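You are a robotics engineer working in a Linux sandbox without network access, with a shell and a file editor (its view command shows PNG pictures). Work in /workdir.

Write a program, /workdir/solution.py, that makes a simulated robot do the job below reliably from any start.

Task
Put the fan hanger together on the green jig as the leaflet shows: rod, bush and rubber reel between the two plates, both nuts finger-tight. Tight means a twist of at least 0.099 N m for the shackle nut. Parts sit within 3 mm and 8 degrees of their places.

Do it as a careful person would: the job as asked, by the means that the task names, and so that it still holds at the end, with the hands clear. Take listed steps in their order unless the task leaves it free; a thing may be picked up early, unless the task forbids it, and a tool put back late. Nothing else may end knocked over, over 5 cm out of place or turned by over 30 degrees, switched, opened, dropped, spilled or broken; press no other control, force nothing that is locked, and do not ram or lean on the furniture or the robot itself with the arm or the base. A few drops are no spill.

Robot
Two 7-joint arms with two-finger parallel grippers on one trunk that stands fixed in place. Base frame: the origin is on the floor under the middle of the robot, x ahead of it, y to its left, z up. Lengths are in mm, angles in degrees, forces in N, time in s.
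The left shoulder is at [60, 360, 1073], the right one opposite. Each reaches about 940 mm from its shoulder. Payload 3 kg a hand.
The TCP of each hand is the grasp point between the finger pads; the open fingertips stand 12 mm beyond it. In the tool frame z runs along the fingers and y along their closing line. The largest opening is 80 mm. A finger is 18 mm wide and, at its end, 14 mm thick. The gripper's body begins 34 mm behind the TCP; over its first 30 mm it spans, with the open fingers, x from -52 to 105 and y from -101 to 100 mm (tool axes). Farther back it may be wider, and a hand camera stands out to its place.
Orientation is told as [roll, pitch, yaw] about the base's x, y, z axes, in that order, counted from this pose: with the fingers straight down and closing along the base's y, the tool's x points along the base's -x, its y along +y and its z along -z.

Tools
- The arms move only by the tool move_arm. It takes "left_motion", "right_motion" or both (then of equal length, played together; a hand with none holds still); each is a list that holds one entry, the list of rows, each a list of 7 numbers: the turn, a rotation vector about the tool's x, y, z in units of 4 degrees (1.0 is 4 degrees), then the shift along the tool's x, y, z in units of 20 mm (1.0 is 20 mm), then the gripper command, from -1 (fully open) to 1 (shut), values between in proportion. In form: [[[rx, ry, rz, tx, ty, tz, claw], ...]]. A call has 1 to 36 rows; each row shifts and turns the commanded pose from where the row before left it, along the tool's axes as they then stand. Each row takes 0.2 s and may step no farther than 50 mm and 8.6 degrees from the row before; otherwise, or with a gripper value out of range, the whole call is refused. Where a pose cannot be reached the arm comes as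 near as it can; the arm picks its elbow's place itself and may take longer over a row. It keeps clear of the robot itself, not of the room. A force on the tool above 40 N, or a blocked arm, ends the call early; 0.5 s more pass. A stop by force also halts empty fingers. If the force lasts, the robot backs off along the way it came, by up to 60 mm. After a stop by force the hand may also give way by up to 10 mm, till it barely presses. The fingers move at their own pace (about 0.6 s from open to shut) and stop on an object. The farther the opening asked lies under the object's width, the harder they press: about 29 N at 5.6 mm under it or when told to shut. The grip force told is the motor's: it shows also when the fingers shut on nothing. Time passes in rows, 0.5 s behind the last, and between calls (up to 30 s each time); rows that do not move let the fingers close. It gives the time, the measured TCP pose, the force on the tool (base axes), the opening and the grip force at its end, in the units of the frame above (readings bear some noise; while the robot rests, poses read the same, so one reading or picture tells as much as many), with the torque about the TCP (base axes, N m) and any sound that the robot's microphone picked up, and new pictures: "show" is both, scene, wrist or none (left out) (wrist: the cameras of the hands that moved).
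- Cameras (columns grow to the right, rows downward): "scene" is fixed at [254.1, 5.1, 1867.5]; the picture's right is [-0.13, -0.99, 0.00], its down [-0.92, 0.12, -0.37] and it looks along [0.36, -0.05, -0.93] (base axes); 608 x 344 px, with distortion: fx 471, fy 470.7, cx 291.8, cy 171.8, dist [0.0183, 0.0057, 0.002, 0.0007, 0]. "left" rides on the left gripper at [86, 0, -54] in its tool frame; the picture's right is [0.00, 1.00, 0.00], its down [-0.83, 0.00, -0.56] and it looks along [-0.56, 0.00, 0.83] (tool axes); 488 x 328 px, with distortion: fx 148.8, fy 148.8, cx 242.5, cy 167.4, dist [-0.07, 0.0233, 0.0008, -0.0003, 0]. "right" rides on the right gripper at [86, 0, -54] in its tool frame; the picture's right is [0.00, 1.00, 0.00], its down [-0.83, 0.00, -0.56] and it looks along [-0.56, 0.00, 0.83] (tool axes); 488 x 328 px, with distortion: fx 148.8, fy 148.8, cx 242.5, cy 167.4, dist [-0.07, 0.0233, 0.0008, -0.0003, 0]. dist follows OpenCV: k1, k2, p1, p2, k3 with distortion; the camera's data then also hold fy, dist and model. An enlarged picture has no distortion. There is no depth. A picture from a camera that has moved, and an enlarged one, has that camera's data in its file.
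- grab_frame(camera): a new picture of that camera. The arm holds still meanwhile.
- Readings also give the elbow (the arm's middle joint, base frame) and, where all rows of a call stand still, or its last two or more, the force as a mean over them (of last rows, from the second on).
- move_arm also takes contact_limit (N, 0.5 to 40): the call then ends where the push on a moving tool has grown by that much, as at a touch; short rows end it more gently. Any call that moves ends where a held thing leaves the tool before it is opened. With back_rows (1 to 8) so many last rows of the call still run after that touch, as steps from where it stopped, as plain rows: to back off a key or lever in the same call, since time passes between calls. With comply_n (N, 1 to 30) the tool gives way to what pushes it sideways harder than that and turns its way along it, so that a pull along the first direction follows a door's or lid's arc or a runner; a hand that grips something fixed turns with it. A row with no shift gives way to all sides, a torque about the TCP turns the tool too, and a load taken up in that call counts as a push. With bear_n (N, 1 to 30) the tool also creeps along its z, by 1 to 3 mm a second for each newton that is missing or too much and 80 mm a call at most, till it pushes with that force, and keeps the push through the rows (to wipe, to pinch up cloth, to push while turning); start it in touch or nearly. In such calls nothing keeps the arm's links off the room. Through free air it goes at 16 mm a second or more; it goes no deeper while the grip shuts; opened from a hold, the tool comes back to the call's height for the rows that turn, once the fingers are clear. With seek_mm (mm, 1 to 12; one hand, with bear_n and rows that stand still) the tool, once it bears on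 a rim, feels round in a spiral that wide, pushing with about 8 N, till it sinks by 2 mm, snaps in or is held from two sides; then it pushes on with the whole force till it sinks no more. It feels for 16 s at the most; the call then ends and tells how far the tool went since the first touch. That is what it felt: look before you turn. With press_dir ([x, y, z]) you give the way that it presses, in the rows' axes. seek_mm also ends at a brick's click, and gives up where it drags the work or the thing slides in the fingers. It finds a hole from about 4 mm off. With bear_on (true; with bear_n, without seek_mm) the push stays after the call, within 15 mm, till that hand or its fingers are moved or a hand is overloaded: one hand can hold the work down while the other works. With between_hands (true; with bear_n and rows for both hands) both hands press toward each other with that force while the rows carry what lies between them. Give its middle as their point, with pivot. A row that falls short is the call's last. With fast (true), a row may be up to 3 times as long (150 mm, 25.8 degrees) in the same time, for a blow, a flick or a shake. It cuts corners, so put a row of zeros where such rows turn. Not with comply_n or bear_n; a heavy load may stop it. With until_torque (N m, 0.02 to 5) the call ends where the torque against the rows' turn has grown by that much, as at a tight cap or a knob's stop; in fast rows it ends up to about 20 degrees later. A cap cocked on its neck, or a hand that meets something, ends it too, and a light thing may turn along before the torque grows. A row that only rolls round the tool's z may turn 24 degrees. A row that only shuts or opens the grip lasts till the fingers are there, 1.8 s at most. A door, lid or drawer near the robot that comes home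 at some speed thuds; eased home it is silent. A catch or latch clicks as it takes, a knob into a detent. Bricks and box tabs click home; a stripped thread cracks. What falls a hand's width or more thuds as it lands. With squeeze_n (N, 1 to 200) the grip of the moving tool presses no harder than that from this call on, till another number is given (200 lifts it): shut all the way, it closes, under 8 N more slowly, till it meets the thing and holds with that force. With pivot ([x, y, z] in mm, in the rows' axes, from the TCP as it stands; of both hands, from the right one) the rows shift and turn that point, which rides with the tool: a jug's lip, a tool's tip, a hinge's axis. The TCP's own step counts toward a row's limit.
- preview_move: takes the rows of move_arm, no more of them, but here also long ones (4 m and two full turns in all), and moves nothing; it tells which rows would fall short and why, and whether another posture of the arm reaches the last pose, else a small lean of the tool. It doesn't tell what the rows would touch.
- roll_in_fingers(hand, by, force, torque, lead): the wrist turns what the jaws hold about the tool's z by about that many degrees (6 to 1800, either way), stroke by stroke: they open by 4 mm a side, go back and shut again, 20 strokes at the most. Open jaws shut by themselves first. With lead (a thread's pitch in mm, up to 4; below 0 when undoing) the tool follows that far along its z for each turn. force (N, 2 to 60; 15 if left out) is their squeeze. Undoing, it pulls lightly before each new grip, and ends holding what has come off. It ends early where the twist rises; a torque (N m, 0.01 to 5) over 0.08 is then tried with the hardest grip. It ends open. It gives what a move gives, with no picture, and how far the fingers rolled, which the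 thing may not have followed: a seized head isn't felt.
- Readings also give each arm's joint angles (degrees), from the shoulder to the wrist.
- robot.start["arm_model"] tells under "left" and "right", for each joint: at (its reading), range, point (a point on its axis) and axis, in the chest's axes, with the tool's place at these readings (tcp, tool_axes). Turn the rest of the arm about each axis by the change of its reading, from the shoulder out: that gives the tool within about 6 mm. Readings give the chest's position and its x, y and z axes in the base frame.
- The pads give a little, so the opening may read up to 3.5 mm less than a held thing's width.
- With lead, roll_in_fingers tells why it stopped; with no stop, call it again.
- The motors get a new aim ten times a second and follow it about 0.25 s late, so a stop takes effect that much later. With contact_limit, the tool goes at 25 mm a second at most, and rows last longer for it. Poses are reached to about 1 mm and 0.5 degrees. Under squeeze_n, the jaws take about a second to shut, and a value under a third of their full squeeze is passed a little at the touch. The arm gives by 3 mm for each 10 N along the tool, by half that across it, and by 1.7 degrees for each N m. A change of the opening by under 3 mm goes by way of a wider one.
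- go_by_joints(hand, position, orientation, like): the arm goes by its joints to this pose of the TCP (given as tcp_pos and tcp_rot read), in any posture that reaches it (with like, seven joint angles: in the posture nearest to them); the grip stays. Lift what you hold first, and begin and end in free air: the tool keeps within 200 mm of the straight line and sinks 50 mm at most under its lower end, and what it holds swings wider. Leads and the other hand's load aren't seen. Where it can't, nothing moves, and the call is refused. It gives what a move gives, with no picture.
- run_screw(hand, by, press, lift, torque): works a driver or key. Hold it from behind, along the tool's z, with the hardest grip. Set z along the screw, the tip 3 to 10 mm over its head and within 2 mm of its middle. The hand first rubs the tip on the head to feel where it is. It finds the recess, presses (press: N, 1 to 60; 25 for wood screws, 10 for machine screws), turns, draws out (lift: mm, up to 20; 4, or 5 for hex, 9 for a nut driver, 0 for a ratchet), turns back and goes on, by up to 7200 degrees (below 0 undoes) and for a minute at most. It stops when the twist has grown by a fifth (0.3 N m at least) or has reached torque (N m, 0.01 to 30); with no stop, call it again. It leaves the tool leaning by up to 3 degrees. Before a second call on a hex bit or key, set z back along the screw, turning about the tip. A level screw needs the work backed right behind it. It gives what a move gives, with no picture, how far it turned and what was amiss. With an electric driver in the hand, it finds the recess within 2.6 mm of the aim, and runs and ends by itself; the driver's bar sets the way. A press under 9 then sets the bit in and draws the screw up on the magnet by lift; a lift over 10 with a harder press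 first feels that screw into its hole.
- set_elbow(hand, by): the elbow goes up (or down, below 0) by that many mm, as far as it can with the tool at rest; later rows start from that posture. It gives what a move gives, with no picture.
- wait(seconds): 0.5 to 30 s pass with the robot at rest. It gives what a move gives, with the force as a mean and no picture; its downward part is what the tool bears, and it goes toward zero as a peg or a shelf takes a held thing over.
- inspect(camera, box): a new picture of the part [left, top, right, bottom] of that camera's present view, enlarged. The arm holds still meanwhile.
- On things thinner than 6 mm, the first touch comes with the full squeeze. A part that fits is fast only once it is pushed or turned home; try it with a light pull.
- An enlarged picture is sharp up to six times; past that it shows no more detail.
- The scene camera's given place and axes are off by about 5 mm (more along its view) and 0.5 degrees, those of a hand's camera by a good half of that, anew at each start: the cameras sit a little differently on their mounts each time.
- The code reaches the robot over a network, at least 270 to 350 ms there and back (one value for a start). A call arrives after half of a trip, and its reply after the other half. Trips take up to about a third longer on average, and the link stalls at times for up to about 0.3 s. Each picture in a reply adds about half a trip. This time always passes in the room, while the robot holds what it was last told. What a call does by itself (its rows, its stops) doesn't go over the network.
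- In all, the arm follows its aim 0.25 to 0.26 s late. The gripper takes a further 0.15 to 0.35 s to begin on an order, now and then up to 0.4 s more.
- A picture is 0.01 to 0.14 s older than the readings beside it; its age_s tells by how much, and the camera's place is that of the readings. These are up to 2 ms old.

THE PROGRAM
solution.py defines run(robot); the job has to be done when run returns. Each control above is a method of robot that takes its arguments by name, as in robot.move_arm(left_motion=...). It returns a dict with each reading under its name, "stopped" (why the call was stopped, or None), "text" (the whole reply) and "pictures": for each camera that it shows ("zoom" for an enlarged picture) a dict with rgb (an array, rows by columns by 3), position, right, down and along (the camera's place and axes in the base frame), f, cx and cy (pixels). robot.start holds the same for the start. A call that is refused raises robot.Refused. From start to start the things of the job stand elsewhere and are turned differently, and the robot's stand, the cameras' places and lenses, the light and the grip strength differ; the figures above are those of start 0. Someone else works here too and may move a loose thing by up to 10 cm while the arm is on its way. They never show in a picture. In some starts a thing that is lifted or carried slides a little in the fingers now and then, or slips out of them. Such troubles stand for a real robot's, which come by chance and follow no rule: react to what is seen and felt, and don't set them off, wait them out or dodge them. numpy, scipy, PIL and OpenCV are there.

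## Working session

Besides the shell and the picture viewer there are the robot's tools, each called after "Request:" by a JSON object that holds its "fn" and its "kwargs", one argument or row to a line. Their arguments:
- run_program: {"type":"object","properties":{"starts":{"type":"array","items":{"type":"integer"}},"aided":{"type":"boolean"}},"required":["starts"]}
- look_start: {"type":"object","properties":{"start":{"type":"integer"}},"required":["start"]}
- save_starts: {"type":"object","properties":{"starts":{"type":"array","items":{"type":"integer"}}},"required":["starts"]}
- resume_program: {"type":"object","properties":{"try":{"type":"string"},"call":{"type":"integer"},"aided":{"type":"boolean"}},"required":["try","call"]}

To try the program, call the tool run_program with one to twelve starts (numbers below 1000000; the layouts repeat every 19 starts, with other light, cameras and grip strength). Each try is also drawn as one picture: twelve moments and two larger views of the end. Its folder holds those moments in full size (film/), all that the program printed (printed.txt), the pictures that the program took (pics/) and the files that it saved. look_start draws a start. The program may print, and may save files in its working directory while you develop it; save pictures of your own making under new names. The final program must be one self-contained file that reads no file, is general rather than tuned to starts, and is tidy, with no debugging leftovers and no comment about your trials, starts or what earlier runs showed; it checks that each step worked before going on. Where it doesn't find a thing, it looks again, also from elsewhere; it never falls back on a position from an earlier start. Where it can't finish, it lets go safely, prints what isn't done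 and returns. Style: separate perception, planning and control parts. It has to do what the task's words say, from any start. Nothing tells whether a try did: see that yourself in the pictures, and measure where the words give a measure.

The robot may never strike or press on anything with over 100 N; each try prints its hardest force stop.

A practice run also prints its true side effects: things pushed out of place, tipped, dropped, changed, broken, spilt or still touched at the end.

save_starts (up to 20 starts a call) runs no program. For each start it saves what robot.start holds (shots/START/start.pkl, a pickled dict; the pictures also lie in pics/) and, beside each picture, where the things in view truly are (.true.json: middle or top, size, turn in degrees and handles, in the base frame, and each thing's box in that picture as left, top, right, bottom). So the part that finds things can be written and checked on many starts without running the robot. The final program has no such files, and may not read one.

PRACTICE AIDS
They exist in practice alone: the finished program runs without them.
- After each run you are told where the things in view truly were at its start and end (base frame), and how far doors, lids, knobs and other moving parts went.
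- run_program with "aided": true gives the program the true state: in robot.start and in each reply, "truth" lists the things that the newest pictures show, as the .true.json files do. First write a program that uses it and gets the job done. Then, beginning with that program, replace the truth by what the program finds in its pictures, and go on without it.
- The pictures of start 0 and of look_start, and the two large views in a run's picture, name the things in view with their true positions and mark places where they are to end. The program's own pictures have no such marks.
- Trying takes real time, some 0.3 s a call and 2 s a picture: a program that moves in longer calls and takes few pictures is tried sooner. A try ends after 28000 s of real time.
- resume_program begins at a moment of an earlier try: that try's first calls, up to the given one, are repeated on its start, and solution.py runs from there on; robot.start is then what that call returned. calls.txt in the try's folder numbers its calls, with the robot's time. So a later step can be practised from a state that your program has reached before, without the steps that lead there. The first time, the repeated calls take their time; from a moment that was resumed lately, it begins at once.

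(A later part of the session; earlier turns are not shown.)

```bash
cd /workdir; cat src/c_vision.py src/d_finding.py
```

```text
# ======================================================================================
# Perception: shapes are fitted to the edges in enlarged pictures of the hand cameras
# ======================================================================================

FAINT_EDGE = 0.02        # change of log brightness for each pixel that just counts as an edge
EDGE_ERROR = 0.3         # how far off a millimetre of edge may be seen
SEEN = 0.5               # the share of a part's edges that a close view has to show
CAMERA_MOUNT = Pose([86, 0, -54], turn(Y, -34.2) @ turn(Z, 90))
FINGER = Shape([box(-9, 9, -1.5, 12.5, -5, 12),
                Solid(rectangle(-10.5, 10.5, 6.5, 14, -5), rectangle(-10.5, 10.5, 17, 27, -25))])
PALM = Shape([box(-25, 25, -100, 100, -100, -33)], spacing=50)


def hand_bodies(tool, opening):
    """What the hand puts in the way of its own camera."""
    return [(PALM, tool), *((FINGER, tool.spun(a) @ Pose(opening / 2 * Y)) for a in (0, 180))]


def lens(picture):
    """The camera matrix and the distortion of a picture."""
    matrix = [[picture["f"], 0, picture["cx"]],
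              [0, picture.get("fy", picture["f"]), picture["cy"]], [0, 0, 1]]
    return np.array(matrix, float), np.array(picture.get("dist", np.zeros(5)), float)


def warp(image, to_image, size):
    return cv2.warpPerspective(image, to_image, size, flags=cv2.INTER_LINEAR | cv2.WARP_INVERSE_MAP)


def edge_directions(tone, blur, faint):
    """Edge direction as (cos 2a, sin 2a), near zero where there is no clear edge."""
    gx, gy = (cv2.Sobel(tone, -1, *order, scale=1 / 8) for order in ((1, 0), (0, 1)))
    xx, yy, xy = (cv2.GaussianBlur(cv2.transform(a * b, np.full((1, 3), 1 / 3)), (0, 0), blur)
                  for a, b in ((gx, gx), (gy, gy), (gx, gy)))
    total = xx + yy + faint ** 2 / max(blur, 1.0)
    return np.dstack([(xx - yy) / total, 2 * xy / total])


class View:
    """A picture without distortion, the camera's pose, and the shapes that stand in its way."""

    def __init__(self, picture, correction=Pose(), blockers=()):
        self.rgb = np.asarray(picture["rgb"], np.float32)
        self.size = np.array(self.rgb.shape[1::-1])
        self.f, self.centre = picture["f"], np.array([picture["cx"], picture["cy"]])
        self.matrix = np.c_[np.eye(3, 2) * self.f, [*self.centre, 1]]
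        matrix, distortion = lens(picture)
        if distortion.any():
            self.rgb = cv2.undistort(self.rgb, matrix, distortion, None, self.matrix)
        axes = np.column_stack([picture["right"], picture["down"], picture["along"]])
        self.reported = Pose(picture["position"], Rotation.from_matrix(axes).as_matrix())
        self.camera = self.reported @ correction
        self.blockers = list(blockers)
        self.tone = cv2.GaussianBlur(np.log(self.rgb + 30), (0, 0), 0.7)
        self._fields = {}

    def correct(self, correction):
        self.camera = self.reported @ correction

    def project(self, points):
        q = (np.asarray(points) - self.camera.p) @ self.camera.R
        return q[..., :2] / np.maximum(q[..., 2:], 1.0) * self.f + self.centre

    def rays(self, pixels):
        xy = (np.asarray(pixels, float) - self.centre) / self.f
        return np.concatenate([xy, np.ones_like(xy[..., :1])], -1) @ self.camera.R.T

    def at_height(self, pixels, z):
        rays = self.rays(pixels)
        drop = np.asarray(z - self.camera.p[2])[..., None]
        return self.camera.p + rays * drop / np.minimum(rays[..., 2:], -1e-3)

    def scale(self, point):
        """Pixels for each mm at a point."""
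        return self.f / max((point - self.camera.p) @ self.camera.R[:, 2], 30.0)

    def contains(self, pixels, border=3):
        return ((pixels > border) & (pixels < self.size - 1 - border)).all(-1)

    def from_plane(self, z):
        """The homography from x and y at a height to the picture."""
        return self.matrix @ self.camera.R.T @ np.column_stack([X, Y, z * Z - self.camera.p])

    def edge_field(self, blur):
        blur = round(max(blur, 0.5) * 2) / 2
        if blur not in self._fields:
            self._fields[blur] = cv2.GaussianBlur(edge_directions(self.tone, blur, FAINT_EDGE),
                                                  (0, 0), 0.7 * blur)
        return self._fields[blur]

    def outline(self, shape, pose, blockers=()):
        """The shape's visible edge points: indices, pixels, edge normals and lengths."""
        index = shape.seen_from(pose.inverse()(self.camera.p))
        points = pose(shape.points[index])
        keep = self.contains(self.project(points))
        for other, other_pose in (*self.blockers, *blockers):
            keep[keep] = ~other.hides(other_pose, self.camera.p, points[keep], -0.15)
        index, points = index[keep], points[keep]
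        pixels = self.project(points)
        tangents = shape.tangents[index] @ pose.R.T
        along = unit(self.project(points + 0.05 * tangents) - pixels)
        across = np.linalg.norm(np.cross(tangents, unit(points - self.camera.p)), axis=1)
        return index, pixels, np.c_[-along[:, 1], along[:, 0]], shape.lengths[index] * across

    def nearest_edges(self, pixels, normals, reach):
        """Along each normal, the offset of the best edge within reach, and its clearness."""
        steps = np.arange(-np.ceil(reach) - 1, np.ceil(reach) + 1.1, 0.5)
        line = pixels[:, None] + steps[None, :, None] * normals[:, None]
        sideways = np.c_[-normals[:, 1], normals[:, 0]][:, None]
        profile = np.mean([cv2.remap(self.tone, (line + k * sideways).astype(np.float32), None,
                                     cv2.INTER_LINEAR, borderMode=cv2.BORDER_REPLICATE)
                           for k in (-1.5, 0, 1.5)], axis=0)
        contrast = np.sqrt(((profile[:, 2:] - profile[:, :-2]) ** 2).mean(2))
        slope = np.linalg.norm(np.exp(profile[:, 2:]) - np.exp(profile[:, :-2]), axis=2)
        before, here, after = slope[:, :-2], slope[:, 1:-1], slope[:, 2:]
        steps, contrast = steps[2:-2], contrast[:, 1:-1] * ((here >= before) & (here > after))
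        best = (np.sqrt(contrast) * np.exp(-0.5 * (steps / (0.6 * reach)) ** 2)).argmax(1)
        at = np.arange(len(pixels)), best
        bend = np.minimum(before[at] - 2 * here[at] + after[at], -1e-6)
        offsets = steps[best] + np.clip(0.25 * (before[at] - after[at]) / bend, -0.5, 0.5)
        return offsets, contrast[at] ** 2 / (contrast[at] ** 2 + (2 * FAINT_EDGE) ** 2)


def edge_equations(view, shape, pose, reach, blockers=()):
    """Weighted linear equations that pull the shape's edges onto the picture's.

    Gives the derivatives by a nudge of the shape and of the camera, and the misses.
    """
    index, pixels, normals, lengths = view.outline(shape, pose, blockers)
    if len(index) == 0:
        return np.zeros((0, 6)), np.zeros((0, 6)), np.zeros(0)
    local = shape.points[index]
    q = view.camera.inverse()(pose(local))
    mm = q[:, 2] / view.f
    reach = max(reach / np.median(mm), 2.0)
    offsets, clearness = view.nearest_edges(pixels, normals, reach)
    weights = np.sqrt(lengths * clearness / (1 + (offsets / (0.3 * reach)) ** 2)) / EDGE_ERROR
    in_camera = np.c_[normals, -(normals * q[:, :2]).sum(1) / q[:, 2]] * weights[:, None]
    in_shape = in_camera @ view.camera.R.T @ pose.R
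    return (np.c_[in_shape, np.radians(np.cross(local, in_shape))],
            -np.c_[in_camera, np.radians(np.cross(q, in_camera))], offsets * mm * weights)


def fit(views, shape, guess, freedom, axes=np.eye(3), reaches=(1.5, 1.0, 0.7, 0.5, 0.4, 0.4),
        blockers=(), start=None):
    """The pose at which the shape's edges match the views.

    freedom tells how far it is likely to be from the guess, along and about the given axes.
    """
    pose = start or guess
    stiffness = 1 / np.maximum(freedom, 1e-3)
    for reach in reaches:
        equations = [edge_equations(view, shape, pose, reach, blockers) for view in views]
        to_axes = np.kron(np.eye(2), axes.T @ pose.R)
        away = np.r_[(pose.p - guess.p) @ axes, turn_vector(pose.R @ guess.R.T) @ axes]
        matrix = np.vstack([e[0] for e in equations] + [stiffness[:, None] * to_axes])
        misses = np.concatenate([e[2] for e in equations] + [-stiffness * away])
        pose = pose.nudged(np.linalg.lstsq(matrix, misses, rcond=None)[0])
    return pose


def match(view, shape, pose, shifts=np.zeros((1, 3)), tolerance=0.15, blockers=(), most=600):
    """For each shift of the pose, the share of the shape's edges that the picture shows."""
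    index, _, normals, lengths = view.outline(shape, pose, blockers)
    if lengths.sum() < 15:
        return np.zeros(len(shifts))
    thin = slice(None, None, len(index) // most + 1)
    points, (nx, ny), lengths = pose(shape.points[index[thin]]), normals[thin].T, lengths[thin]
    to_picture = view.matrix @ view.camera.R.T
    u, v, w = (np.float32(to_picture @ (points - view.camera.p).T)[:, None]
               + np.float32(to_picture @ shifts.T)[..., None])
    seen = cv2.remap(view.edge_field(tolerance * view.scale(points.mean(0))), u / w, v / w, cv2.INTER_LINEAR)
    wanted = np.c_[nx * nx - ny * ny, 2 * nx * ny] * lengths[:, None] / lengths.sum()
    return seen.reshape(len(shifts), -1) @ np.float32(wanted).ravel()


def evidence(view, shape, pose, blockers=()):
    """The length of the edges that match beyond chance; it compares unlike poses fairly."""
    length = view.outline(shape, pose, blockers)[3].sum()
    return length * (match(view, shape, pose, blockers=blockers)[0] - 0.3)


def grid(first, second, step):
    """Shifts out to plus and minus two vectors, about a step apart."""
    spans = [np.linspace(-1, 1, 2 * int(np.ceil(np.linalg.norm(v) / step)) + 1)[:, None] * v
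             for v in (first, second)]
    return (spans[0][:, None] + spans[1][None]).reshape(-1, 3)


def search(view, shape, poses, shifts, tolerance, blockers=()):
    """Each pose at its best shift, as (match, pose), the best first."""
    found = []
    for pose in poses:
        scores = match(view, shape, pose, shifts, tolerance, blockers, most=200)
        found.append((float(scores.max()), pose.shifted(shifts[scores.argmax()])))
    return sorted(found, key=lambda entry: -entry[0])


def calibrate(views, jig, jig_freedom):
    """From views of the jig at several turns of one hand: its camera's correction and the jig."""
    correction, guess = Pose(), jig
    free = [0, 1, 5]
    for reach in (6, 5, 4, 3, 2, 1.5, 1, 0.7, 0.5, 0.5):
        equations = [edge_equations(view, JIG, jig, reach) for view in views]
        moved = guess.inverse() @ jig
        away = np.r_[moved.p[:2], turn_vector(moved.R)[2], correction.p, turn_vector(correction.R)]
        stiffness = 1 / np.r_[jig_freedom, 2, 2, 3, 0.15, 0.15, 0.15]
        matrix = np.vstack([np.c_[e[0][:, free], e[1]] for e in equations] + [np.diag(stiffness)])
        misses = np.concatenate([e[2] for e in equations] + [-stiffness * away])
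        step = np.linalg.lstsq(matrix, misses, rcond=None)[0]
        jig = jig.nudged(np.r_[step[:2], 0, 0, 0, step[2]])
        correction = correction.nudged(step[3:])
        for view in views:
            view.correct(correction)
    return correction, jig


def green_bars(view):
    """Poses, but for a half turn, of the middles of green things as large as the jig.

    Several shades are tried, as sunlight makes the green yellowish or pale.
    """
    red, green, blue = cv2.split(view.rgb)
    for over_red, over_blue in ((1.12, 1.12), (1.04, 1.12), (0.95, 1.12), (1.04, 1.0), (0.97, 1.02)):
        labels, _ = ndimage.label((green > over_red * red) & (green > over_blue * blue) & (green > 30),
                                  np.ones((3, 3)))
        for label in np.flatnonzero(np.bincount(labels.ravel())[1:] > 150) + 1:
            points = view.at_height(np.argwhere(labels == label)[:, ::-1], BENCH + 8)
            middle, (length, width), yaw = cv2.minAreaRect(points[:, :2].astype(np.float32))
            if length < width:
                length, width, yaw = width, length, yaw + 90
            if 260 < length < 305 and 35 < width < 100 and 350 < np.hypot(*middle) < 1000:
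                yield Pose([*middle, BENCH], turn(Z, yaw))


def find_jig(views, bar):
    """The jig's pose from that of a green bar, or None where the edges do not bear it out."""
    view = min(views, key=lambda view: flat_distance(view.camera.p, bar.p))
    origin = Pose(-(JIG.low + JIG.high) / 2 * X)
    poses = [bar.spun(end + yaw) @ origin for end in (0, 180) for yaw in np.arange(-6, 6.1, 0.75)]
    score, pose = search(view, JIG, poses, grid(27 * X, 27 * Y, 1.5), 1.0)[0]
    return pose if score > 0.5 else None


def stereo_heights(views):
    """For each of some views taken side by side, the height of what its pixels show."""
    def mean(image):
        return cv2.blur(image, (7, 7))

    greys = [view.tone.mean(2) for view in views]
    greys = [grey - cv2.GaussianBlur(grey, (0, 0), 4) for grey in greys]
    eyes = np.array([view.camera.p for view in views])
    top = eyes[:, 2].mean()
    levels = top - 1 / np.linspace(1 / (top - BENCH + 15), 1 / 90, 130)
    for view, grey in zip(views, greys):
        neighbours = np.argsort(np.linalg.norm(eyes - view.camera.p, axis=1))[1:4]
        level = mean(grey)
        spread = mean(grey * grey) - level * level + 1e-4
        best, height = np.full_like(grey, 0.55), np.full_like(grey, np.nan)
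        for z in levels:
            to_plane, likeness = np.linalg.inv(view.from_plane(z)), []
            for k in neighbours:
                other = warp(greys[k], views[k].from_plane(z) @ to_plane, grey.shape[::-1])
                other_level = mean(other)
                likeness.append(2 * (mean(grey * other) - level * other_level)
                                / (spread + mean(other * other) - other_level * other_level))
            best_two = (sum(likeness) - np.min(likeness, axis=0)) / 2
            height[best_two > best] = z
            best = np.maximum(best, best_two)
        yield height


def surface_points(views):
    """Points on the bench and on all that stands there, where the views agree on them."""
    heights, agreed = list(stereo_heights(views)), []
    for view, height in zip(views, heights):
        pixels = np.dstack(np.meshgrid(*map(np.arange, view.size)))
        points = view.at_height(pixels, np.nan_to_num(height))
        gaps = np.array([height - cv2.remap(other_height, other.project(points).astype(np.float32),
                                            None, cv2.INTER_NEAREST, borderValue=np.nan)
                         for other, other_height in zip(views, heights)])
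        agreed.append(points[((abs(gaps) < 4).sum(0) >= 3) & ~(gaps > 25).any(0)])
    cube = np.array([6, 6, 4])
    cubes, counts = np.unique(np.vstack(agreed) // cube, axis=0, return_counts=True)
    points = (cubes[counts >= 3] + 0.5) * cube
    return points[KDTree(points).query_ball_point(points, 22, return_length=True) >= 18]


class Overlay:
    """Several views laid over each other on level planes, where edges at that height add up."""
< truncated lines 293-303 >
..._cells = np.c_[np.eye(3, 2) * self.CELL, [*self.low, 1]]
            total, count = 0, 0.3
            for view in self.views:
                tone = warp(view.tone, view.from_plane(z) @ from_cells, self.size)
                seen = cv2.erode((tone[..., 0] > 0).astype(np.float32), np.ones((7, 7)))[..., None]
                total, count = total + seen * edge_directions(tone, 0.5, 0.03), count + seen
            self._fields[z] = total / count
        return self._fields[z]

    def suggest(self, kind, rest, count=30):
        """The poses at which the outline of a resting part, seen from above, shows best."""
        shape = kind.shape
        index = shape.seen_from(rest.inverse()(1e4 * Z))
        heights = rest(shape.points[index])[:, 2]
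        z = round(np.median(heights))
        index = index[abs(heights - z) < 3]
        weights = shape.lengths[index, None] / shape.lengths[index].sum()
        radius = np.linalg.norm(rest(shape.points[index])[:, :2], axis=1).max()
        half = int(radius / self.CELL) + 2
        layers = cv2.split(self.edge_field(z))
        best, best_yaw = np.zeros_like(layers[0]), np.zeros_like(layers[0])
        for yaw in np.arange(0, kind.period if rest.R[2, 2] > 0.9 else 360, 170 / radius):
            pose = Pose(R=turn(Z, yaw)) @ rest
            column, row = np.rint(pose(shape.points[index])[:, :2] / self.CELL + half).astype(int).T
            tx, ty, _ = pose.R @ shape.tangents[index].T
            kernel = np.zeros((2 * half + 1, 2 * half + 1, 2), np.float32)
            np.add.at(kernel, (row, column), np.c_[ty * ty - tx * tx, -2 * tx * ty] * weights)
            score = sum(cv2.filter2D(layer, -1, part, borderType=cv2.BORDER_CONSTANT)
                        for layer, part in zip(layers, cv2.split(kernel)))
            best_yaw[score > best] = yaw
            best = np.maximum(best, score)
        peaks = np.argwhere((best == ndimage.maximum_filter(best, 9)) & (best > 0.2))
        return [Pose([*(self.low + self.CELL * peak[::-1]), 0], turn(Z, best_yaw[tuple(peak)])) @ rest
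                for peak in peaks[np.argsort(-best[tuple(peaks.T)])][:count]]

    def rate(self, part):
        """Fits a suggested part to the nearest views and tells how well it matches them."""
        middle, shape = part.middle, part.kind.shape
        views = sorted((view for view in self.views if view.contains(view.project(middle), 15)),
                       key=lambda view: np.linalg.norm(view.camera.p - middle))[:4]
        pose = fit(views, shape, part.pose, [3, 3, 0.3, 0, 0, 10], reaches=(2, 1.5, 1))
        part.pose = pose.shifted((part.pose.p - pose.p) * Z)
        return sum(match(view, shape, pose)[0] for view in views) / max(len(views), 1.5)

    def find(self, kind, count, doubt):
        """Up to count parts of a kind, the likeliest first; doubt(part) lowers a part's rating."""
        rated, found = [], []
        for rest in kind.rests:
            parts = (Part(kind, pose) for pose in self.suggest(kind, rest))
            rated += [(self.rate(part) - doubt(part), part) for part in parts if doubt(part) < 1]
            found = []
            for score, part in sorted(rated, key=lambda entry: -entry[0]):
                least = 0.38 if kind is BOLT and part.upright else 0.57
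                if score > least and not any(other.covers(part.middle, 5) for _, other in found):
                    found.append((score, part))
            if sum(score > 0.68 for score, _ in found) >= count:
                break
        return [part for _, part in found[:count]]

    def stand_under(self, parts, kind, stand, offsets):
        """A list of the stand, if any, that the parts of a kind lie on, at one of some offsets."""
        stands = [Part(stand, Pose([*part.pose.p[:2], BENCH], part.pose.R).spun(end + yaw) @ Pose(offset * Y))
                  for part in parts if part.kind is kind
                  for end, yaw, offset in itertools.product((0, 180), (0, -4, 4), offsets)]
        ratings = [max(self.rate(candidate), self.rate(candidate)) for candidate in stands]
        return [stands[np.argmax(ratings)]] if max(ratings, default=0) > SEEN else []


def turns_about_z(pose, span, step):
    return [Pose(pose.p, turn(Z, yaw) @ pose.R) for yaw in np.arange(-span, span + 0.01, step)]


def best_roll(views, pose):
    """The rod, turned about its length till its cross holes are where the views show them."""
    return max((pose @ Pose(R=turn(X, roll)) for roll in range(-90, 90, 5)),
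               key=lambda rolled: sum(evidence(view, ROD.shape, rolled) for view in views))


def changed_spots(before, after, kind, former, known):
    """Where a view shows sharp edges that an earlier one from its place did not; the likeliest first.

    New edges tell nothing where the known parts are, and little where parts have been taken away.
    """
    def sharpness(tone):
        return np.sqrt(sum(cv2.Sobel(tone, -1, *order, scale=1 / 8) ** 2 for order in ((1, 0), (0, 1))).mean(2))

    then = warp(before.tone, before.from_plane(BENCH + 5) @ np.linalg.inv(after.from_plane(BENCH + 5)), after.size)
    weights = cv2.erode(np.float32(then[..., 0] > 3), np.ones((9, 9)))
    for parts, weight in ((former, 0.25), (known, 0)):
        for shape, pose in (part.body for part in parts):
            cv2.fillConvexPoly(weights, cv2.convexHull(np.int32(after.project(pose(shape.corners)))), weight)
    fresh = np.clip(sharpness(after.tone) - 1.3 * cv2.dilate(sharpness(then), None) - FAINT_EDGE, 0, 0.1)
    size = kind.radius * after.scale(after.at_height(after.centre, BENCH))
    fresh = size ** 2 * cv2.GaussianBlur(fresh * cv2.erode(weights, np.ones((9, 9)), borderValue=0), (0, 0),
                                         size / 2, borderType=cv2.BORDER_CONSTANT)
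    peaks = np.argwhere((fresh == ndimage.maximum_filter(fresh, int(1.5 * size))) & (fresh > 0.6))
    return list(after.at_height(peaks[np.argsort(-fresh[tuple(peaks.T)])][:3, ::-1], BENCH + 10))


def fallen_poses(views, kind, spot):
    """Poses near a spot, at all the tilts of a kind, in which its shape suits two views best."""
    shape, pace = kind.shape, 1.2 + kind.radius / 60
    around = grid(*np.eye(2, 3) * (18 + 0.6 * kind.radius), pace)
    for tilt in kind.tilts:
        yaws = kind.period if tilt[2, 2] > 0.999 else 360
        poses = [Pose(views[0].at_height(views[0].project(spot), BENCH + z), turn(Z, yaw) @ tilt)
                 @ Pose(-kind.middle)
                 for z in (4, 22, 42) for yaw in np.arange(0, yaws, 150 * pace / kind.radius)]
        for _, pose in search(views[0], shape, poses, around, 0.5 * pace)[:6]:
            sight = unit(views[0].camera.p - pose(kind.middle))
            _, pose = search(views[1], shape, [pose], grid(30 * sight, 0 * X, 1.0), 0.5 * pace)[0]
            pose = fit(views, shape, pose, [9] * 6, reaches=np.geomspace(max(kind.radius / 12, 2.5), 0.6, 8))
            yield best_roll(views, pose) if kind is ROD else pose


def recognize(views, kind, spot, others, blockers, lenience=0.0):
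    """A part near a spot, however it lies, that two views show and that is none of the others."""
    def possible(part):
        shown, whole = (sum(view.outline(*part.body, hiding)[3].sum() for view in views)
                        for hiding in (blockers, ()))
        taken = any(other.kind is kind and np.linalg.norm(other.middle - part.middle) < 6
                    or kind.long and other.covers(part.middle, 0.1) for other in others)
        return BENCH - 6 < part.foot < BENCH + 58 and shown > 0.5 * whole and not taken

    def likeliest(poses, count):
        parts = filter(possible, (Part(kind, pose, askew=True) for pose in poses))
        return sorted(parts, key=lambda part: -sum(evidence(view, *part.body, blockers) for view in views))[:count]

    rough = [part.pose for part in likeliest(fallen_poses(views, kind, spot), 4)]
    nudges = [[0, 0, z, 0, 0, spin * (kind.period == 60)] for z in (-1.2, 0, 1.2) for spin in (-20, 0, 20)]
    polished = [fit(views, kind.shape, pose.nudged(nudge), [9] * 6, reaches=[0.9] * 5, blockers=blockers)
                for pose in rough for nudge in np.unique(nudges, axis=0)]
    for part in likeliest(rough + polished, 1):
        if np.mean([match(view, *part.body, blockers=blockers) for view in views]) > kind.likeness - lenience:
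            return part.ends_up()[0]
    return None


def locate(views, part, blockers):
    """A resting part near where it is expected, or None if the last view does not show it.

    The first view, from above, gives its place; a second one, from aside, its height.
    A view in which it is mostly hidden tells nothing new.
    """
    kind, view = part.kind, views[-1]
    if view.outline(*part.body, blockers)[3].sum() < 0.5 * view.outline(*part.body)[3].sum():
        return part.pose
    view.blockers += blockers
    spin = 0 if kind.period == ROUND and part.upright else 20
    sights = [unit(view.camera.p - part.middle) for view in views]
    parallax = np.linalg.norm(np.cross(sights[0], sights[-1]))
    if len(views) == 1:
        poses = turns_about_z(part.pose, *((30, 6) if kind.period == 60 else (6, 2)))
        shifts = grid(9 * X, 9 * Y, 0.7)
    else:
        poses = [part.pose]
        shifts = grid(12 * parallax * sights[0], 2 * view.camera.R[:, 0], 0.5)
    _, start = search(view, kind.shape, poses, shifts, 0.4)[0]
    tilt = 8 * parallax * part.askew
    freedom = [9, 9, 3 * parallax ** 2, tilt, tilt, spin]
    pose = fit(views, kind.shape, Pose(part.pose.p, start.R), freedom, start=start)
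    if kind is ROD and part.askew:
        pose = fit(views, kind.shape, best_roll(views, pose), freedom)
    sunk = BENCH - Part(kind, pose).foot
    if sunk > 0.5:
        pose = fit(views, kind.shape, pose.shifted(sunk * Z), [9, 9, 0, 0, 0, spin])
    alone = fit([view], kind.shape, pose, [1, 1, 0, 0, 0, 0], reaches=(1, 0.5))
    return pose if match(view, kind.shape, alone)[0] > min(SEEN, 0.8 * kind.likeness) else None


def locate_held(view, kind, tool, gripped, blockers=()):
    """Where a part sits in the tool's frame, given how it was gripped; None if it does not show.

    It may have slid up or down between the pads, and turned about their closing line.
    """
    shape, before = kind.shape, tool @ gripped
    axes = turn(Z, heading(tool.R[:, 1]) - 90)
    freedom = [0.15, 0.5, 0.5, 1, 2, 0.2 if kind.period == ROUND else 4]
    pad = Pose(tool(PAD * Z), tool.R)
    poses = [pad @ Pose(R=turn(Y, pitch)) @ pad.inverse() @ before for pitch in range(-24, 25, 2)]
    guesses = [(1.0, before)]
    for trust, aside in ((0.92, 0 * X), (0.75, 4 * X), (0.75, 2 * Y)):
        found = search(view, shape, poses, grid(15 * Z, axes @ aside, 0.5) - 4 * Z, 0.3, blockers)
        guesses += [(trust - 0.006 * angle_between(pose.R[:, 2], before.R[:, 2]), pose)
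                    for _, pose in found[:2]]
    fits = [(trust, fit([view], shape, pose, freedom, axes, blockers=blockers))
            for trust, pose in guesses]
    _, pose = max(fits, key=lambda entry: entry[0] * evidence(view, shape, entry[1], blockers))
    return tool.inverse() @ pose if match(view, shape, pose, blockers=blockers)[0] > SEEN else None


class Scene:
    """What is known of the bench. Each arm has its own measure of the jig's pose."""

    def __init__(self):
        self.jig = {}
        self.fitted = {}          # step: the pose of its part in the jig's frame
        self.loose = []
        self.laid_out = []        # the parts as they were first seen
        self.stands = []          # what they were laid out on
        self.mistaken = []        # parts that were not there on a close look
        self.surface = np.zeros((0, 3))
        self.clutter = np.zeros((0, 3))

    @property
    def next_step(self):
        return next(step for step in STEPS if step not in self.fitted)

    def assembly(self, side, without=None):
        return [Part(step.kind, self.jig[side] @ pose)
                for step, pose in self.fitted.items() if step is not without]

    def bodies(self, side, without=None):
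        """The jig and the parts on it."""
        return [(JIG, self.jig[side]), *(part.body for part in self.assembly(side, without))]

    def missing(self, kind):
        return (sum(step.kind is kind and step not in self.fitted for step in STEPS)
                - sum(part.kind is kind for part in self.loose))

    def add_parts(self, overlay, side):
        """Looks for all parts whose place is not known; what is found is clutter no more."""
        def doubt(part):
            taken = any(other.covers(point, 4) for other in self.loose + self.assembly(side)
                        for point in (part.middle, part.pose.p))
            afloat = (part.foot > BENCH + 3 and not part.kind.long
                      and not JIG.near(self.jig[side], part.pose.p, 6))
            return taken + afloat + 0.12 * sum(other.kind is part.kind and other.upright == part.upright
                                               and flat_distance(other.middle, part.middle) < 6
                                               for other in self.mistaken)

        for kind in KINDS:
            if self.missing(kind) > 0:
                self.loose = overlay.find(kind, self.missing(kind), doubt) + self.loose
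        self.laid_out = self.laid_out or [Part(part.kind, part.pose) for part in self.loose]
        self.stands = [*overlay.stand_under(self.laid_out, PLATE, BOARD, (-22.5, 22.5)),
                       *overlay.stand_under(self.laid_out, ROD, CRADLE, (0,))]
        for shape, pose in self.bodies(side) + [part.body for part in self.loose + self.stands]:
            self.clutter = self.clutter[~shape.near(pose, self.clutter, 22)]

    def set_surface(self, points):
        self.surface, self.clutter = points, points[points[:, 2] > BENCH + 9]

    def refit_jig(self, side, view, blockers=()):
        blockers = [*blockers, *(part.body for part in self.assembly(side))]
        self.jig[side] = fit([view], JIG, self.jig[side], [0.7, 0.7, 0, 0, 0, 0.03],
                             reaches=(2.2, 1.5, 1, 0.7, 0.5), blockers=blockers)

    def see_fitted(self, side, view, step, pose, freedom, blockers=()):
        """A step's part near a pose in the jig's frame, or None if the view does not show it."""
        blockers = [*blockers, *self.bodies(side, without=step),
                    *(part.body for part in self.loose if part.askew)]
        jig, shape = self.jig[side], step.kind.shape
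        _, nearby = search(view, shape, [jig @ pose], grid(2 * X, 2 * Y, 0.4), 0.3, blockers)[0]
        fits = [fit([view], shape, jig @ pose, freedom, blockers=blockers, start=start)
                for start in (None, nearby)]
        scores = [match(view, shape, pose, blockers=blockers)[0] for pose in fits]
        best = fits[int(scores[1] > scores[0] + 0.05)]
        return jig.inverse() @ best if max(scores) > SEEN - 0.08 else None
```

```bash
cd /workdir; cat src/e_planning.py
```

```text
# ======================================================================================
# Planning: grasps and routes that the arms can reach and where the hands have room
# ======================================================================================

SIGN = {"left": 1, "right": -1}
DOWN = np.diag([-1.0, 1.0, -1.0])
FINGERTIPS = rectangle(-9, 9, -9, 9, 12)
FLANGE = -207 * Z
WRIST = np.vstack([ring(80, y, 16)[:, [0, 2, 1]] for y in np.linspace(-130, 58, 9)])     # the left one
CLEAR = BENCH + 64       # what is this high passes over every part
LEANS = (0, 10, -10, 20, -20, -23, 30, 38, 45)
RELAY_COST = 25.0        # of setting a part down on the way and taking it anew


def tool_axes(yaw, lean=0.0, bank=0.0):
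    """Fingers down and turned by yaw; a lean lifts the camera, a bank one end of the closing line."""
    return turn(Z, yaw) @ turn(X, bank) @ turn(Y, lean) @ DOWN


def tool_yaw(tool):
    return heading(tool.R[:, 1]) - 90


def shoulder(side):
    return np.array([60.0, 360.0 * SIGN[side], 1073.0])


def wrist(side, tool):
    """The middle of the wrist, which stands off the tool's axis toward the shoulder, along its x."""
    return (tool @ Pose(FLANGE)).spun(heading(tool.inverse()(shoulder(side)))) @ Pose(88 * X)


def spare_reach(side, tool):
    """How much farther the wrist could go from the shoulder."""
    return 715 - np.linalg.norm(wrist(side, tool).p - shoulder(side))


def wrist_roll(side, tool):
    """How far the last joint is from the middle of its range, which ends at 164."""
    bearing = heading(tool(FLANGE) - shoulder(side))
    return wrap(tool_yaw(tool) - bearing + 45 * SIGN[side])


def upright_tool(side, point, roll):
    """The upright tool with a given wrist roll, as near to a point as is easy to reach."""
    out = (point - shoulder(side)) * [1, 1, 0]
    point = point - unit(out) * max(np.linalg.norm(out) - 775, 0)
    return Pose(point, tool_axes(heading(out) - 45 * SIGN[side] + roll))


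def lifted_to(tool, height, points=FINGERTIPS):
    """The tool raised so that none of its points is under a height."""
    return tool.shifted(max(height - tool(points)[:, 2].min(), 0) * Z)


@lru_cache
def hand_points(opening):
    """Points that fill the hand, in the tool's frame."""
    finger = np.vstack([lattice(-9, 9, 0, 14, -5, 12, 3.6), lattice(-10, 10, 5, 21, -15, -8, 7),
                        lattice(-10, 10, 10, 30, -34, -18, 7)]) + opening / 2 * Y
    return np.vstack([finger, finger * [1, -1, 1],
                      lattice(-30, 30, -103, 103, -32, -32, 7),
                      lattice(-32, 32, -103, 103, -100, -40, 16),
                      lattice(-52, 45, -25, 25, -100, -36, 8),
                      lattice(62, 107, -20, 20, -75, -34, 7),
                      lattice(-42, 42, -42, 42, -290, -100, 21)])


def arm_points(side, tool, points):
    """Where the hand's points and those of the wrist are."""
    return np.vstack([tool(points), wrist(side, tool)(WRIST * [1, SIGN[side], 1])])


def load_points(kind, held):
    return held(kind.shape.points[::len(kind.shape.points) // 300 + 1])


def between(side, start, end, step=40.0):
    """Poses from start to end, a row apart; the wrist turns the way that its range allows."""
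    swing = wrap(tool_yaw(end) - tool_yaw(start))
    swing += 360 * round((wrist_roll(side, end) - wrist_roll(side, start) - swing) / 360)
    tilt = turn_vector(start.R.T @ turn(Z, -swing) @ end.R)
    count = int(max(np.linalg.norm(end.p - start.p) / step,
                    (abs(swing) + np.linalg.norm(tilt)) / 7.5)) + 1
    return [Pose(start.p + t * (end.p - start.p), turn(Z, t * swing) @ start.R @ turn(tilt, t))
            for t in np.arange(1, count + 1) / count]


class Terrain:
    """The height of what stands on the bench, on a grid of 1 mm."""

    CORNER, SIZE = np.array([150, -800]), np.array([1000, 1600])

    def __init__(self, points, bodies=()):
        self.heights = np.zeros(self.SIZE, np.float32)
        solids = [pose(solid.corners) for shape, pose in bodies for solid in shape.solids]
        for corners in sorted(solids, key=lambda corners: corners[:, 2].max()):
            outline = cv2.convexHull(np.column_stack(self.cells(corners)[::-1]))
            cv2.fillConvexPoly(self.heights, outline, corners[:, 2].max())
        dotted = np.zeros_like(self.heights)
        np.maximum.at(dotted, self.cells(points), points[:, 2])
        self.heights = np.maximum(self.heights, cv2.dilate(dotted, np.ones((7, 7))))
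        self.padded = self.highest_within(12) + 6

    def cells(self, points):
        return tuple(np.clip(np.rint(points[:, :2] - self.CORNER), 0, self.SIZE - 1).astype(np.int32).T)

    def highest_within(self, radius):
        disc = cv2.getStructuringElement(cv2.MORPH_ELLIPSE, (2 * radius + 1,) * 2)
        return cv2.dilate(self.heights, disc)

    def crowding(self, points):
        """A cost that is high where the points run into something, and low where they come near."""
        cells, z = self.cells(points), points[:, 2]
        inside = np.clip(np.maximum(self.heights[cells], BENCH) - z, 0, 3).sum()
        near = np.clip(self.padded[cells] - z, 0, 3).sum()
        return 15 * np.sqrt(inside) + 0.6 * np.sqrt(near)


def strain(side, tool):
    """The cost of a pose to the arm: for its lean and for coming near the arm's limits."""
    spare, roll = spare_reach(side, tool), abs(wrist_roll(side, tool))
    if not -5 < spare < 390 or roll > 164:
        return np.inf
    return (0.3 * angle_between(tool.R[:, 2], -Z) + 0.1 * max(30 - spare, 0) + 2 * max(8 - spare, 0)
            + 0.01 * roll + 0.2 * max(roll - 135, 0) + 3 * max(roll - 156, 0))


def grasps(part, grip):
    """All ways to put a grip on a part from above, as (its pose, the tool's pose, cost)."""
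    kind = part.kind
    if kind.long or (part.upright and grip.swing < 90):
        twins = [end.pose.spun(a) for end in part.ends_up() for a in range(0, 360, kind.period)]
        ways = [(pose, heading(pose.R[:, 0]) + side) for pose in twins for side in kind.sides]
    else:
        ways = [(end.pose, heading(end.pose.R[:, 2]) + side)
                for end in part.ends_up() if not part.upright for side in (0, 180)]
    banks = range(-24, 25, 6) if part.askew and kind.long else [0]
    floor = max(part.foot - kind.overhang, BENCH + 0.7)
    tips = np.vstack([FINGERTIPS + s * (grip.opening / 2 + 5) * Y for s in (1, -1)])
    for (pose, camera), lean, bank in itertools.product(ways, LEANS, banks):
        yaw = camera + grip.swing + 180
        pads = Pose(pose(grip.hold) + grip.slide * turn(Z, yaw)[:, 0], tool_axes(yaw, lean, bank))
        skew = 0 if kind is ROD else abs(wrap(angle_between(pads.R[:, 1], pose.R[:, 2]), 90))
        lowest = lifted_to(pads @ Pose(-PAD * Z), floor, tips)
        for lift in (0, 3, 6) if part.askew else [0]:
            tool = lowest.shifted(lift * Z)
            shallow = max(tool.inverse()(pose(grip.hold))[2] - 10.3, 0)
            if not lift or tool(tips)[:, 2].min() < pose(grip.hold)[2] - 0.5:
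                yield pose, tool, grip.cost + 2 * skew + lift + 20 * shallow


def resting_poses(kind, held, spot, upright, lying):
    """Poses in which a held part may be left on a spot.

    An upright one may lean about the closing line as far as it still settles on its foot.
    """
    if kind is ROD:
        return [spot.spun(a) @ Pose(R=turn(X, roll)) for a in (0, 180) for roll in range(-88, 89, 4)]
    tilts = [0] if held.R[2, 2] < -0.75 or kind.long else np.linspace(-1, 1, 7) * kind.settles
    poses = [Pose(R=turn(held.R[1], tilt)) for tilt in tilts if upright]
    if lying:
        poses.append(Pose(R=turn(Y, 90) @ turn(Z, -heading(held.R[2]))) @ Pose(-kind.middle))
    poses = [lifted_to(pose, 0, kind.shape.corners) for pose in poses]
    return [spot.spun(a) @ pose for a in range(0, 360, 20) for pose in poses]


@dataclass
class Transfer:
    """Which hand takes a part and how, and the poses at which it may let go of it."""
    cost: float
    side: str
    part: Part
    grip: Grip
    tool: Pose
    held: Pose
    targets: list
    direct: bool = True


def cost_of(transfer):
    return transfer.cost if transfer else np.inf


class Planner:
    def __init__(self, scene):
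        self.scene = scene
        self.shunned = []         # (side, tool) of what was tried and went wrong

    def terrain(self, side, without=None):
        scene = self.scene
        bodies = [part.body for part in scene.loose + scene.stands if part is not without]
        return Terrain(scene.clutter, bodies + (scene.bodies(side, without) if side in scene.jig else []))

    def cost(self, side, tool, points, terrain):
        cost = strain(side, tool)
        if cost == np.inf:
            return cost
        return cost + terrain.crowding(arm_points(side, tool, points)) + 40 * sum(
            side == other_side and flat_distance(tool.p, other.p) < 15
            and np.linalg.norm(turn_vector(tool.R.T @ other.R)) < 25
            for other_side, other in self.shunned)

    def seats(self, side, step):
        """The poses that fulfil a step."""
        return [self.scene.jig[side] @ Pose(step.place).spun(a) for a in range(0, 360, step.period)]

    def seat_of(self, side, part, step):
        """The seat that a part is in already, or None."""
        mouth, slack = part.kind.mouth, min(200 / part.kind.radius, 9)
        for seat, pose in itertools.product(self.seats(side, step), (part.pose, part.pose.spun(180))):
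            if (part.kind is step.kind and np.linalg.norm(pose(mouth) - seat(mouth)) < 2
                    and np.linalg.norm(turn_vector(pose.R.T @ seat.R)) < slack):
                return seat
        return None

    def best_target(self, side, kind, grip, held, targets, terrain):
        """The cost of the target at which the hand has the easiest time, and that target."""
        points, to_tool, costs = hand_points(grip.opening), held.inverse(), []
        for target in targets:
            tool = target @ to_tool
            lifted = lifted_to(tool, Part(kind, target).foot + 1)
            costs.append(self.cost(side, lifted, points, terrain) + 0.8 * angle_between(target.R[:, 2], Z)
                         + 10 * max(lifted.p[2] - tool.p[2] - kind.overhang - 3, 0))
        return min(costs), targets[np.argmin(costs)]

    def best_transfer(self, part, grips, hands, targets_for, limit=np.inf):
        """The cheapest way, under a limit, to bring a part to a target. hands maps sides to their tools."""
        best, options = None, [(grip, *grasp) for grip in grips for grasp in grasps(part, grip)]
        for side, now in hands.items():
            terrain = self.terrain(side, without=part)
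            ways = [(cost + self.cost(side, tool, hand_points(grip.opening), terrain)
                     + 0.01 * (np.linalg.norm(tool.p - now.p) + np.linalg.norm(turn_vector(tool.R.T @ now.R))),
                     grip, pose, tool) for grip, pose, tool, cost in options if cost < limit]
            for cost, grip, pose, tool in sorted(ways, key=lambda way: way[0])[:450]:
                if cost >= limit:
                    break
                held = tool.inverse() @ pose
                targets = targets_for(side, held)
                cost += self.best_target(side, part.kind, grip, held, targets, terrain)[0]
                if cost < limit:
                    best, limit = Transfer(cost, side, part, grip, tool, held, targets), cost
        return best

    def free_spot(self, part, goal):
        """A bare place on the bench that both hands reach, not far off the part's way; or its cradle."""
        scene = self.scene
        if part.kind is ROD:
            return next(first.pose for first in [*scene.laid_out, part] if first.kind is ROD)
        bodies = [other.body for other in scene.loose + scene.stands] + scene.bodies("left")
        terrain = Terrain(scene.surface, [(shape, pose.shifted(10 * Z)) for shape, pose in bodies])
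        seen = cv2.morphologyEx((terrain.heights > 0).astype(np.uint8), cv2.MORPH_CLOSE, np.ones((25, 25)))
        room = cv2.distanceTransform(seen * (terrain.heights < BENCH + 8), cv2.DIST_L2, 5)
        spots = lattice(300, 900, -400, 400, BENCH, BENCH, 8)
        far = np.max([np.linalg.norm((spots - shoulder(side))[:, :2], axis=1) for side in SIGN], axis=0)
        cells = terrain.cells(spots)
        cost = (np.linalg.norm(spots - part.middle, axis=1) + np.linalg.norm(spots - goal, axis=1)
                + 30 * np.maximum(max(42, part.kind.radius + 10) - room[cells], 0) + 30 * np.maximum(far - 780, 0)
                + 3 * np.maximum(cv2.dilate(terrain.heights, np.ones((181, 181)))[cells] - BENCH - 45, 0))
        return Pose(spots[cost.argmin()])

    def relay(self, part, spot, takers, limit):
        """How one of the takers brings a part to a spot, and stands it up there if it can; or None."""
        def on_spot(upright, lying):
            return lambda _, held: resting_poses(kind, held, spot, upright, lying)

        kind, lies = part.kind, not (part.upright or part.kind.long)
        relay = self.best_transfer(part, kind.grips, takers, on_spot(True, lies and not part.parked), limit)
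        limit = min(limit, cost_of(relay))
        if limit > 2 * RELAY_COST and not (relay and part.parked):
            relay = self.best_transfer(part, kind.makeshifts, takers, on_spot(not lies, lies), limit) or relay
        return relay and replace(relay, direct=False)

    def transfer(self, part, step, hands, takers):
        """How one of the takers brings a part to a step's place, or else to a free spot; or None."""
        def to_seat(part, hands):
            return self.best_transfer(part, part.kind.grips, hands, lambda side, _: self.seats(side, step))

        takers = {side: hands[side] for side in takers}
        direct = to_seat(part, takers) if part.kind is step.kind and part.upright else None
        limit = cost_of(direct) - RELAY_COST
        if limit < 0:
            return direct
        spot = self.free_spot(part, self.scene.jig["left"](step.place))
        if direct:
            limit -= cost_of(to_seat(Part(part.kind, spot), hands))
        return self.relay(part, spot, takers, limit) or direct

    def lookout(self, transfer):
        """A pose over a grasp, drawn back till the camera is over the part if there is room."""
        side, part, tool = transfer.side, transfer.part, transfer.tool
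        points, terrain = hand_points(transfer.grip.opening), self.terrain(side)
        tool = lifted_to(tool.shifted(50 * Z), CLEAR, points)
        back = (part.pose(part.kind.focus) - tool(CAMERA_MOUNT.p)) * [1, 1, 0]
        share = min((0.85, 0.6, 0.3, 0), key=lambda share:
                    self.cost(side, tool.shifted(share * back), points, terrain) - 15 * share)
        return tool.shifted(share * back)

    def route(self, side, start, end, points):
        """Poses that lead up, across and down, with the turn where there is room for it."""
        terrain, routes = self.terrain(side), []
        middle = (start.p + end.p) / 2
        for extra, pivot in itertools.product(
                (0, 50, 120, 200), (None, start.p, end.p, middle, middle - 100 * X, middle - 200 * X)):
            first, last = (lifted_to(pose, CLEAR + extra, points) for pose in (start, end))
            stops = [first, last]
            if pivot is not None:
                point = np.array([*pivot[:2], max(first.p[2], last.p[2])])
                stops[1:1] = [Pose(point, turn(Z, heading(point - shoulder(side))
                                               - heading(pose.p - shoulder(side))) @ pose.R)
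                              for pose in stops]
            across = [lifted_to(pose, CLEAR, points) for a, b in itertools.pairwise(stops)
                      for pose in between(side, a, b, 30)]
            poses = between(side, start, first, 20) + across + between(side, last, end, 20)
            trouble = sum(terrain.crowding(arm_points(side, pose, points))
                          + 50 * max(-2 - spare_reach(side, pose), 0) for pose in across)
            routes.append((trouble + 0.5 * len(poses), poses))
            if trouble == 0:
                break
        return min(routes, key=lambda entry: entry[0])[1]

    def strokes(self, step, active):
        """The side, the lean and the range of the tool's yaw, highest first, for turning a nut."""
        options, points = [], hand_points(NUT_GRIP.opening)
        for side in SIGN:
            terrain = self.terrain(side, without=step)
            foot = self.scene.jig[side]([*step.place[:2], NUT_SEAT])
            yaws = tool_yaw(upright_tool(side, foot, 0)) + np.arange(150, -151, -5)
            for lean in (0, 5, -5, 10, -10, 15, 20, 30):
                tools = [tool_on_nut(foot, yaw, lean) for yaw in yaws]
                runs, count = ndimage.label([terrain.crowding(arm_points(side, tool, points)) < 25
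                                             and spare_reach(side, tool) > 3 for tool in tools])
                for run in (yaws[runs == k + 1] for k in range(count)):
                    options.append((np.ptp(run) - 6 * abs(lean) + 30 * (side == active),
                                    side, lean, run[0], run[-1]))
        return max((option for option in options if option[3] - option[4] >= 90), default=[0])[1:]


def tool_on_nut(foot, yaw, lean):
    """The tool on a nut that sits on its bolt, with the fingertips a little over the nut's foot."""
    tool = Pose(foot + NUT_GRIP.hold, tool_axes(yaw, lean)) @ Pose(-2 * PAD * Z)
    return lifted_to(tool, foot[2] + 2.5)
```

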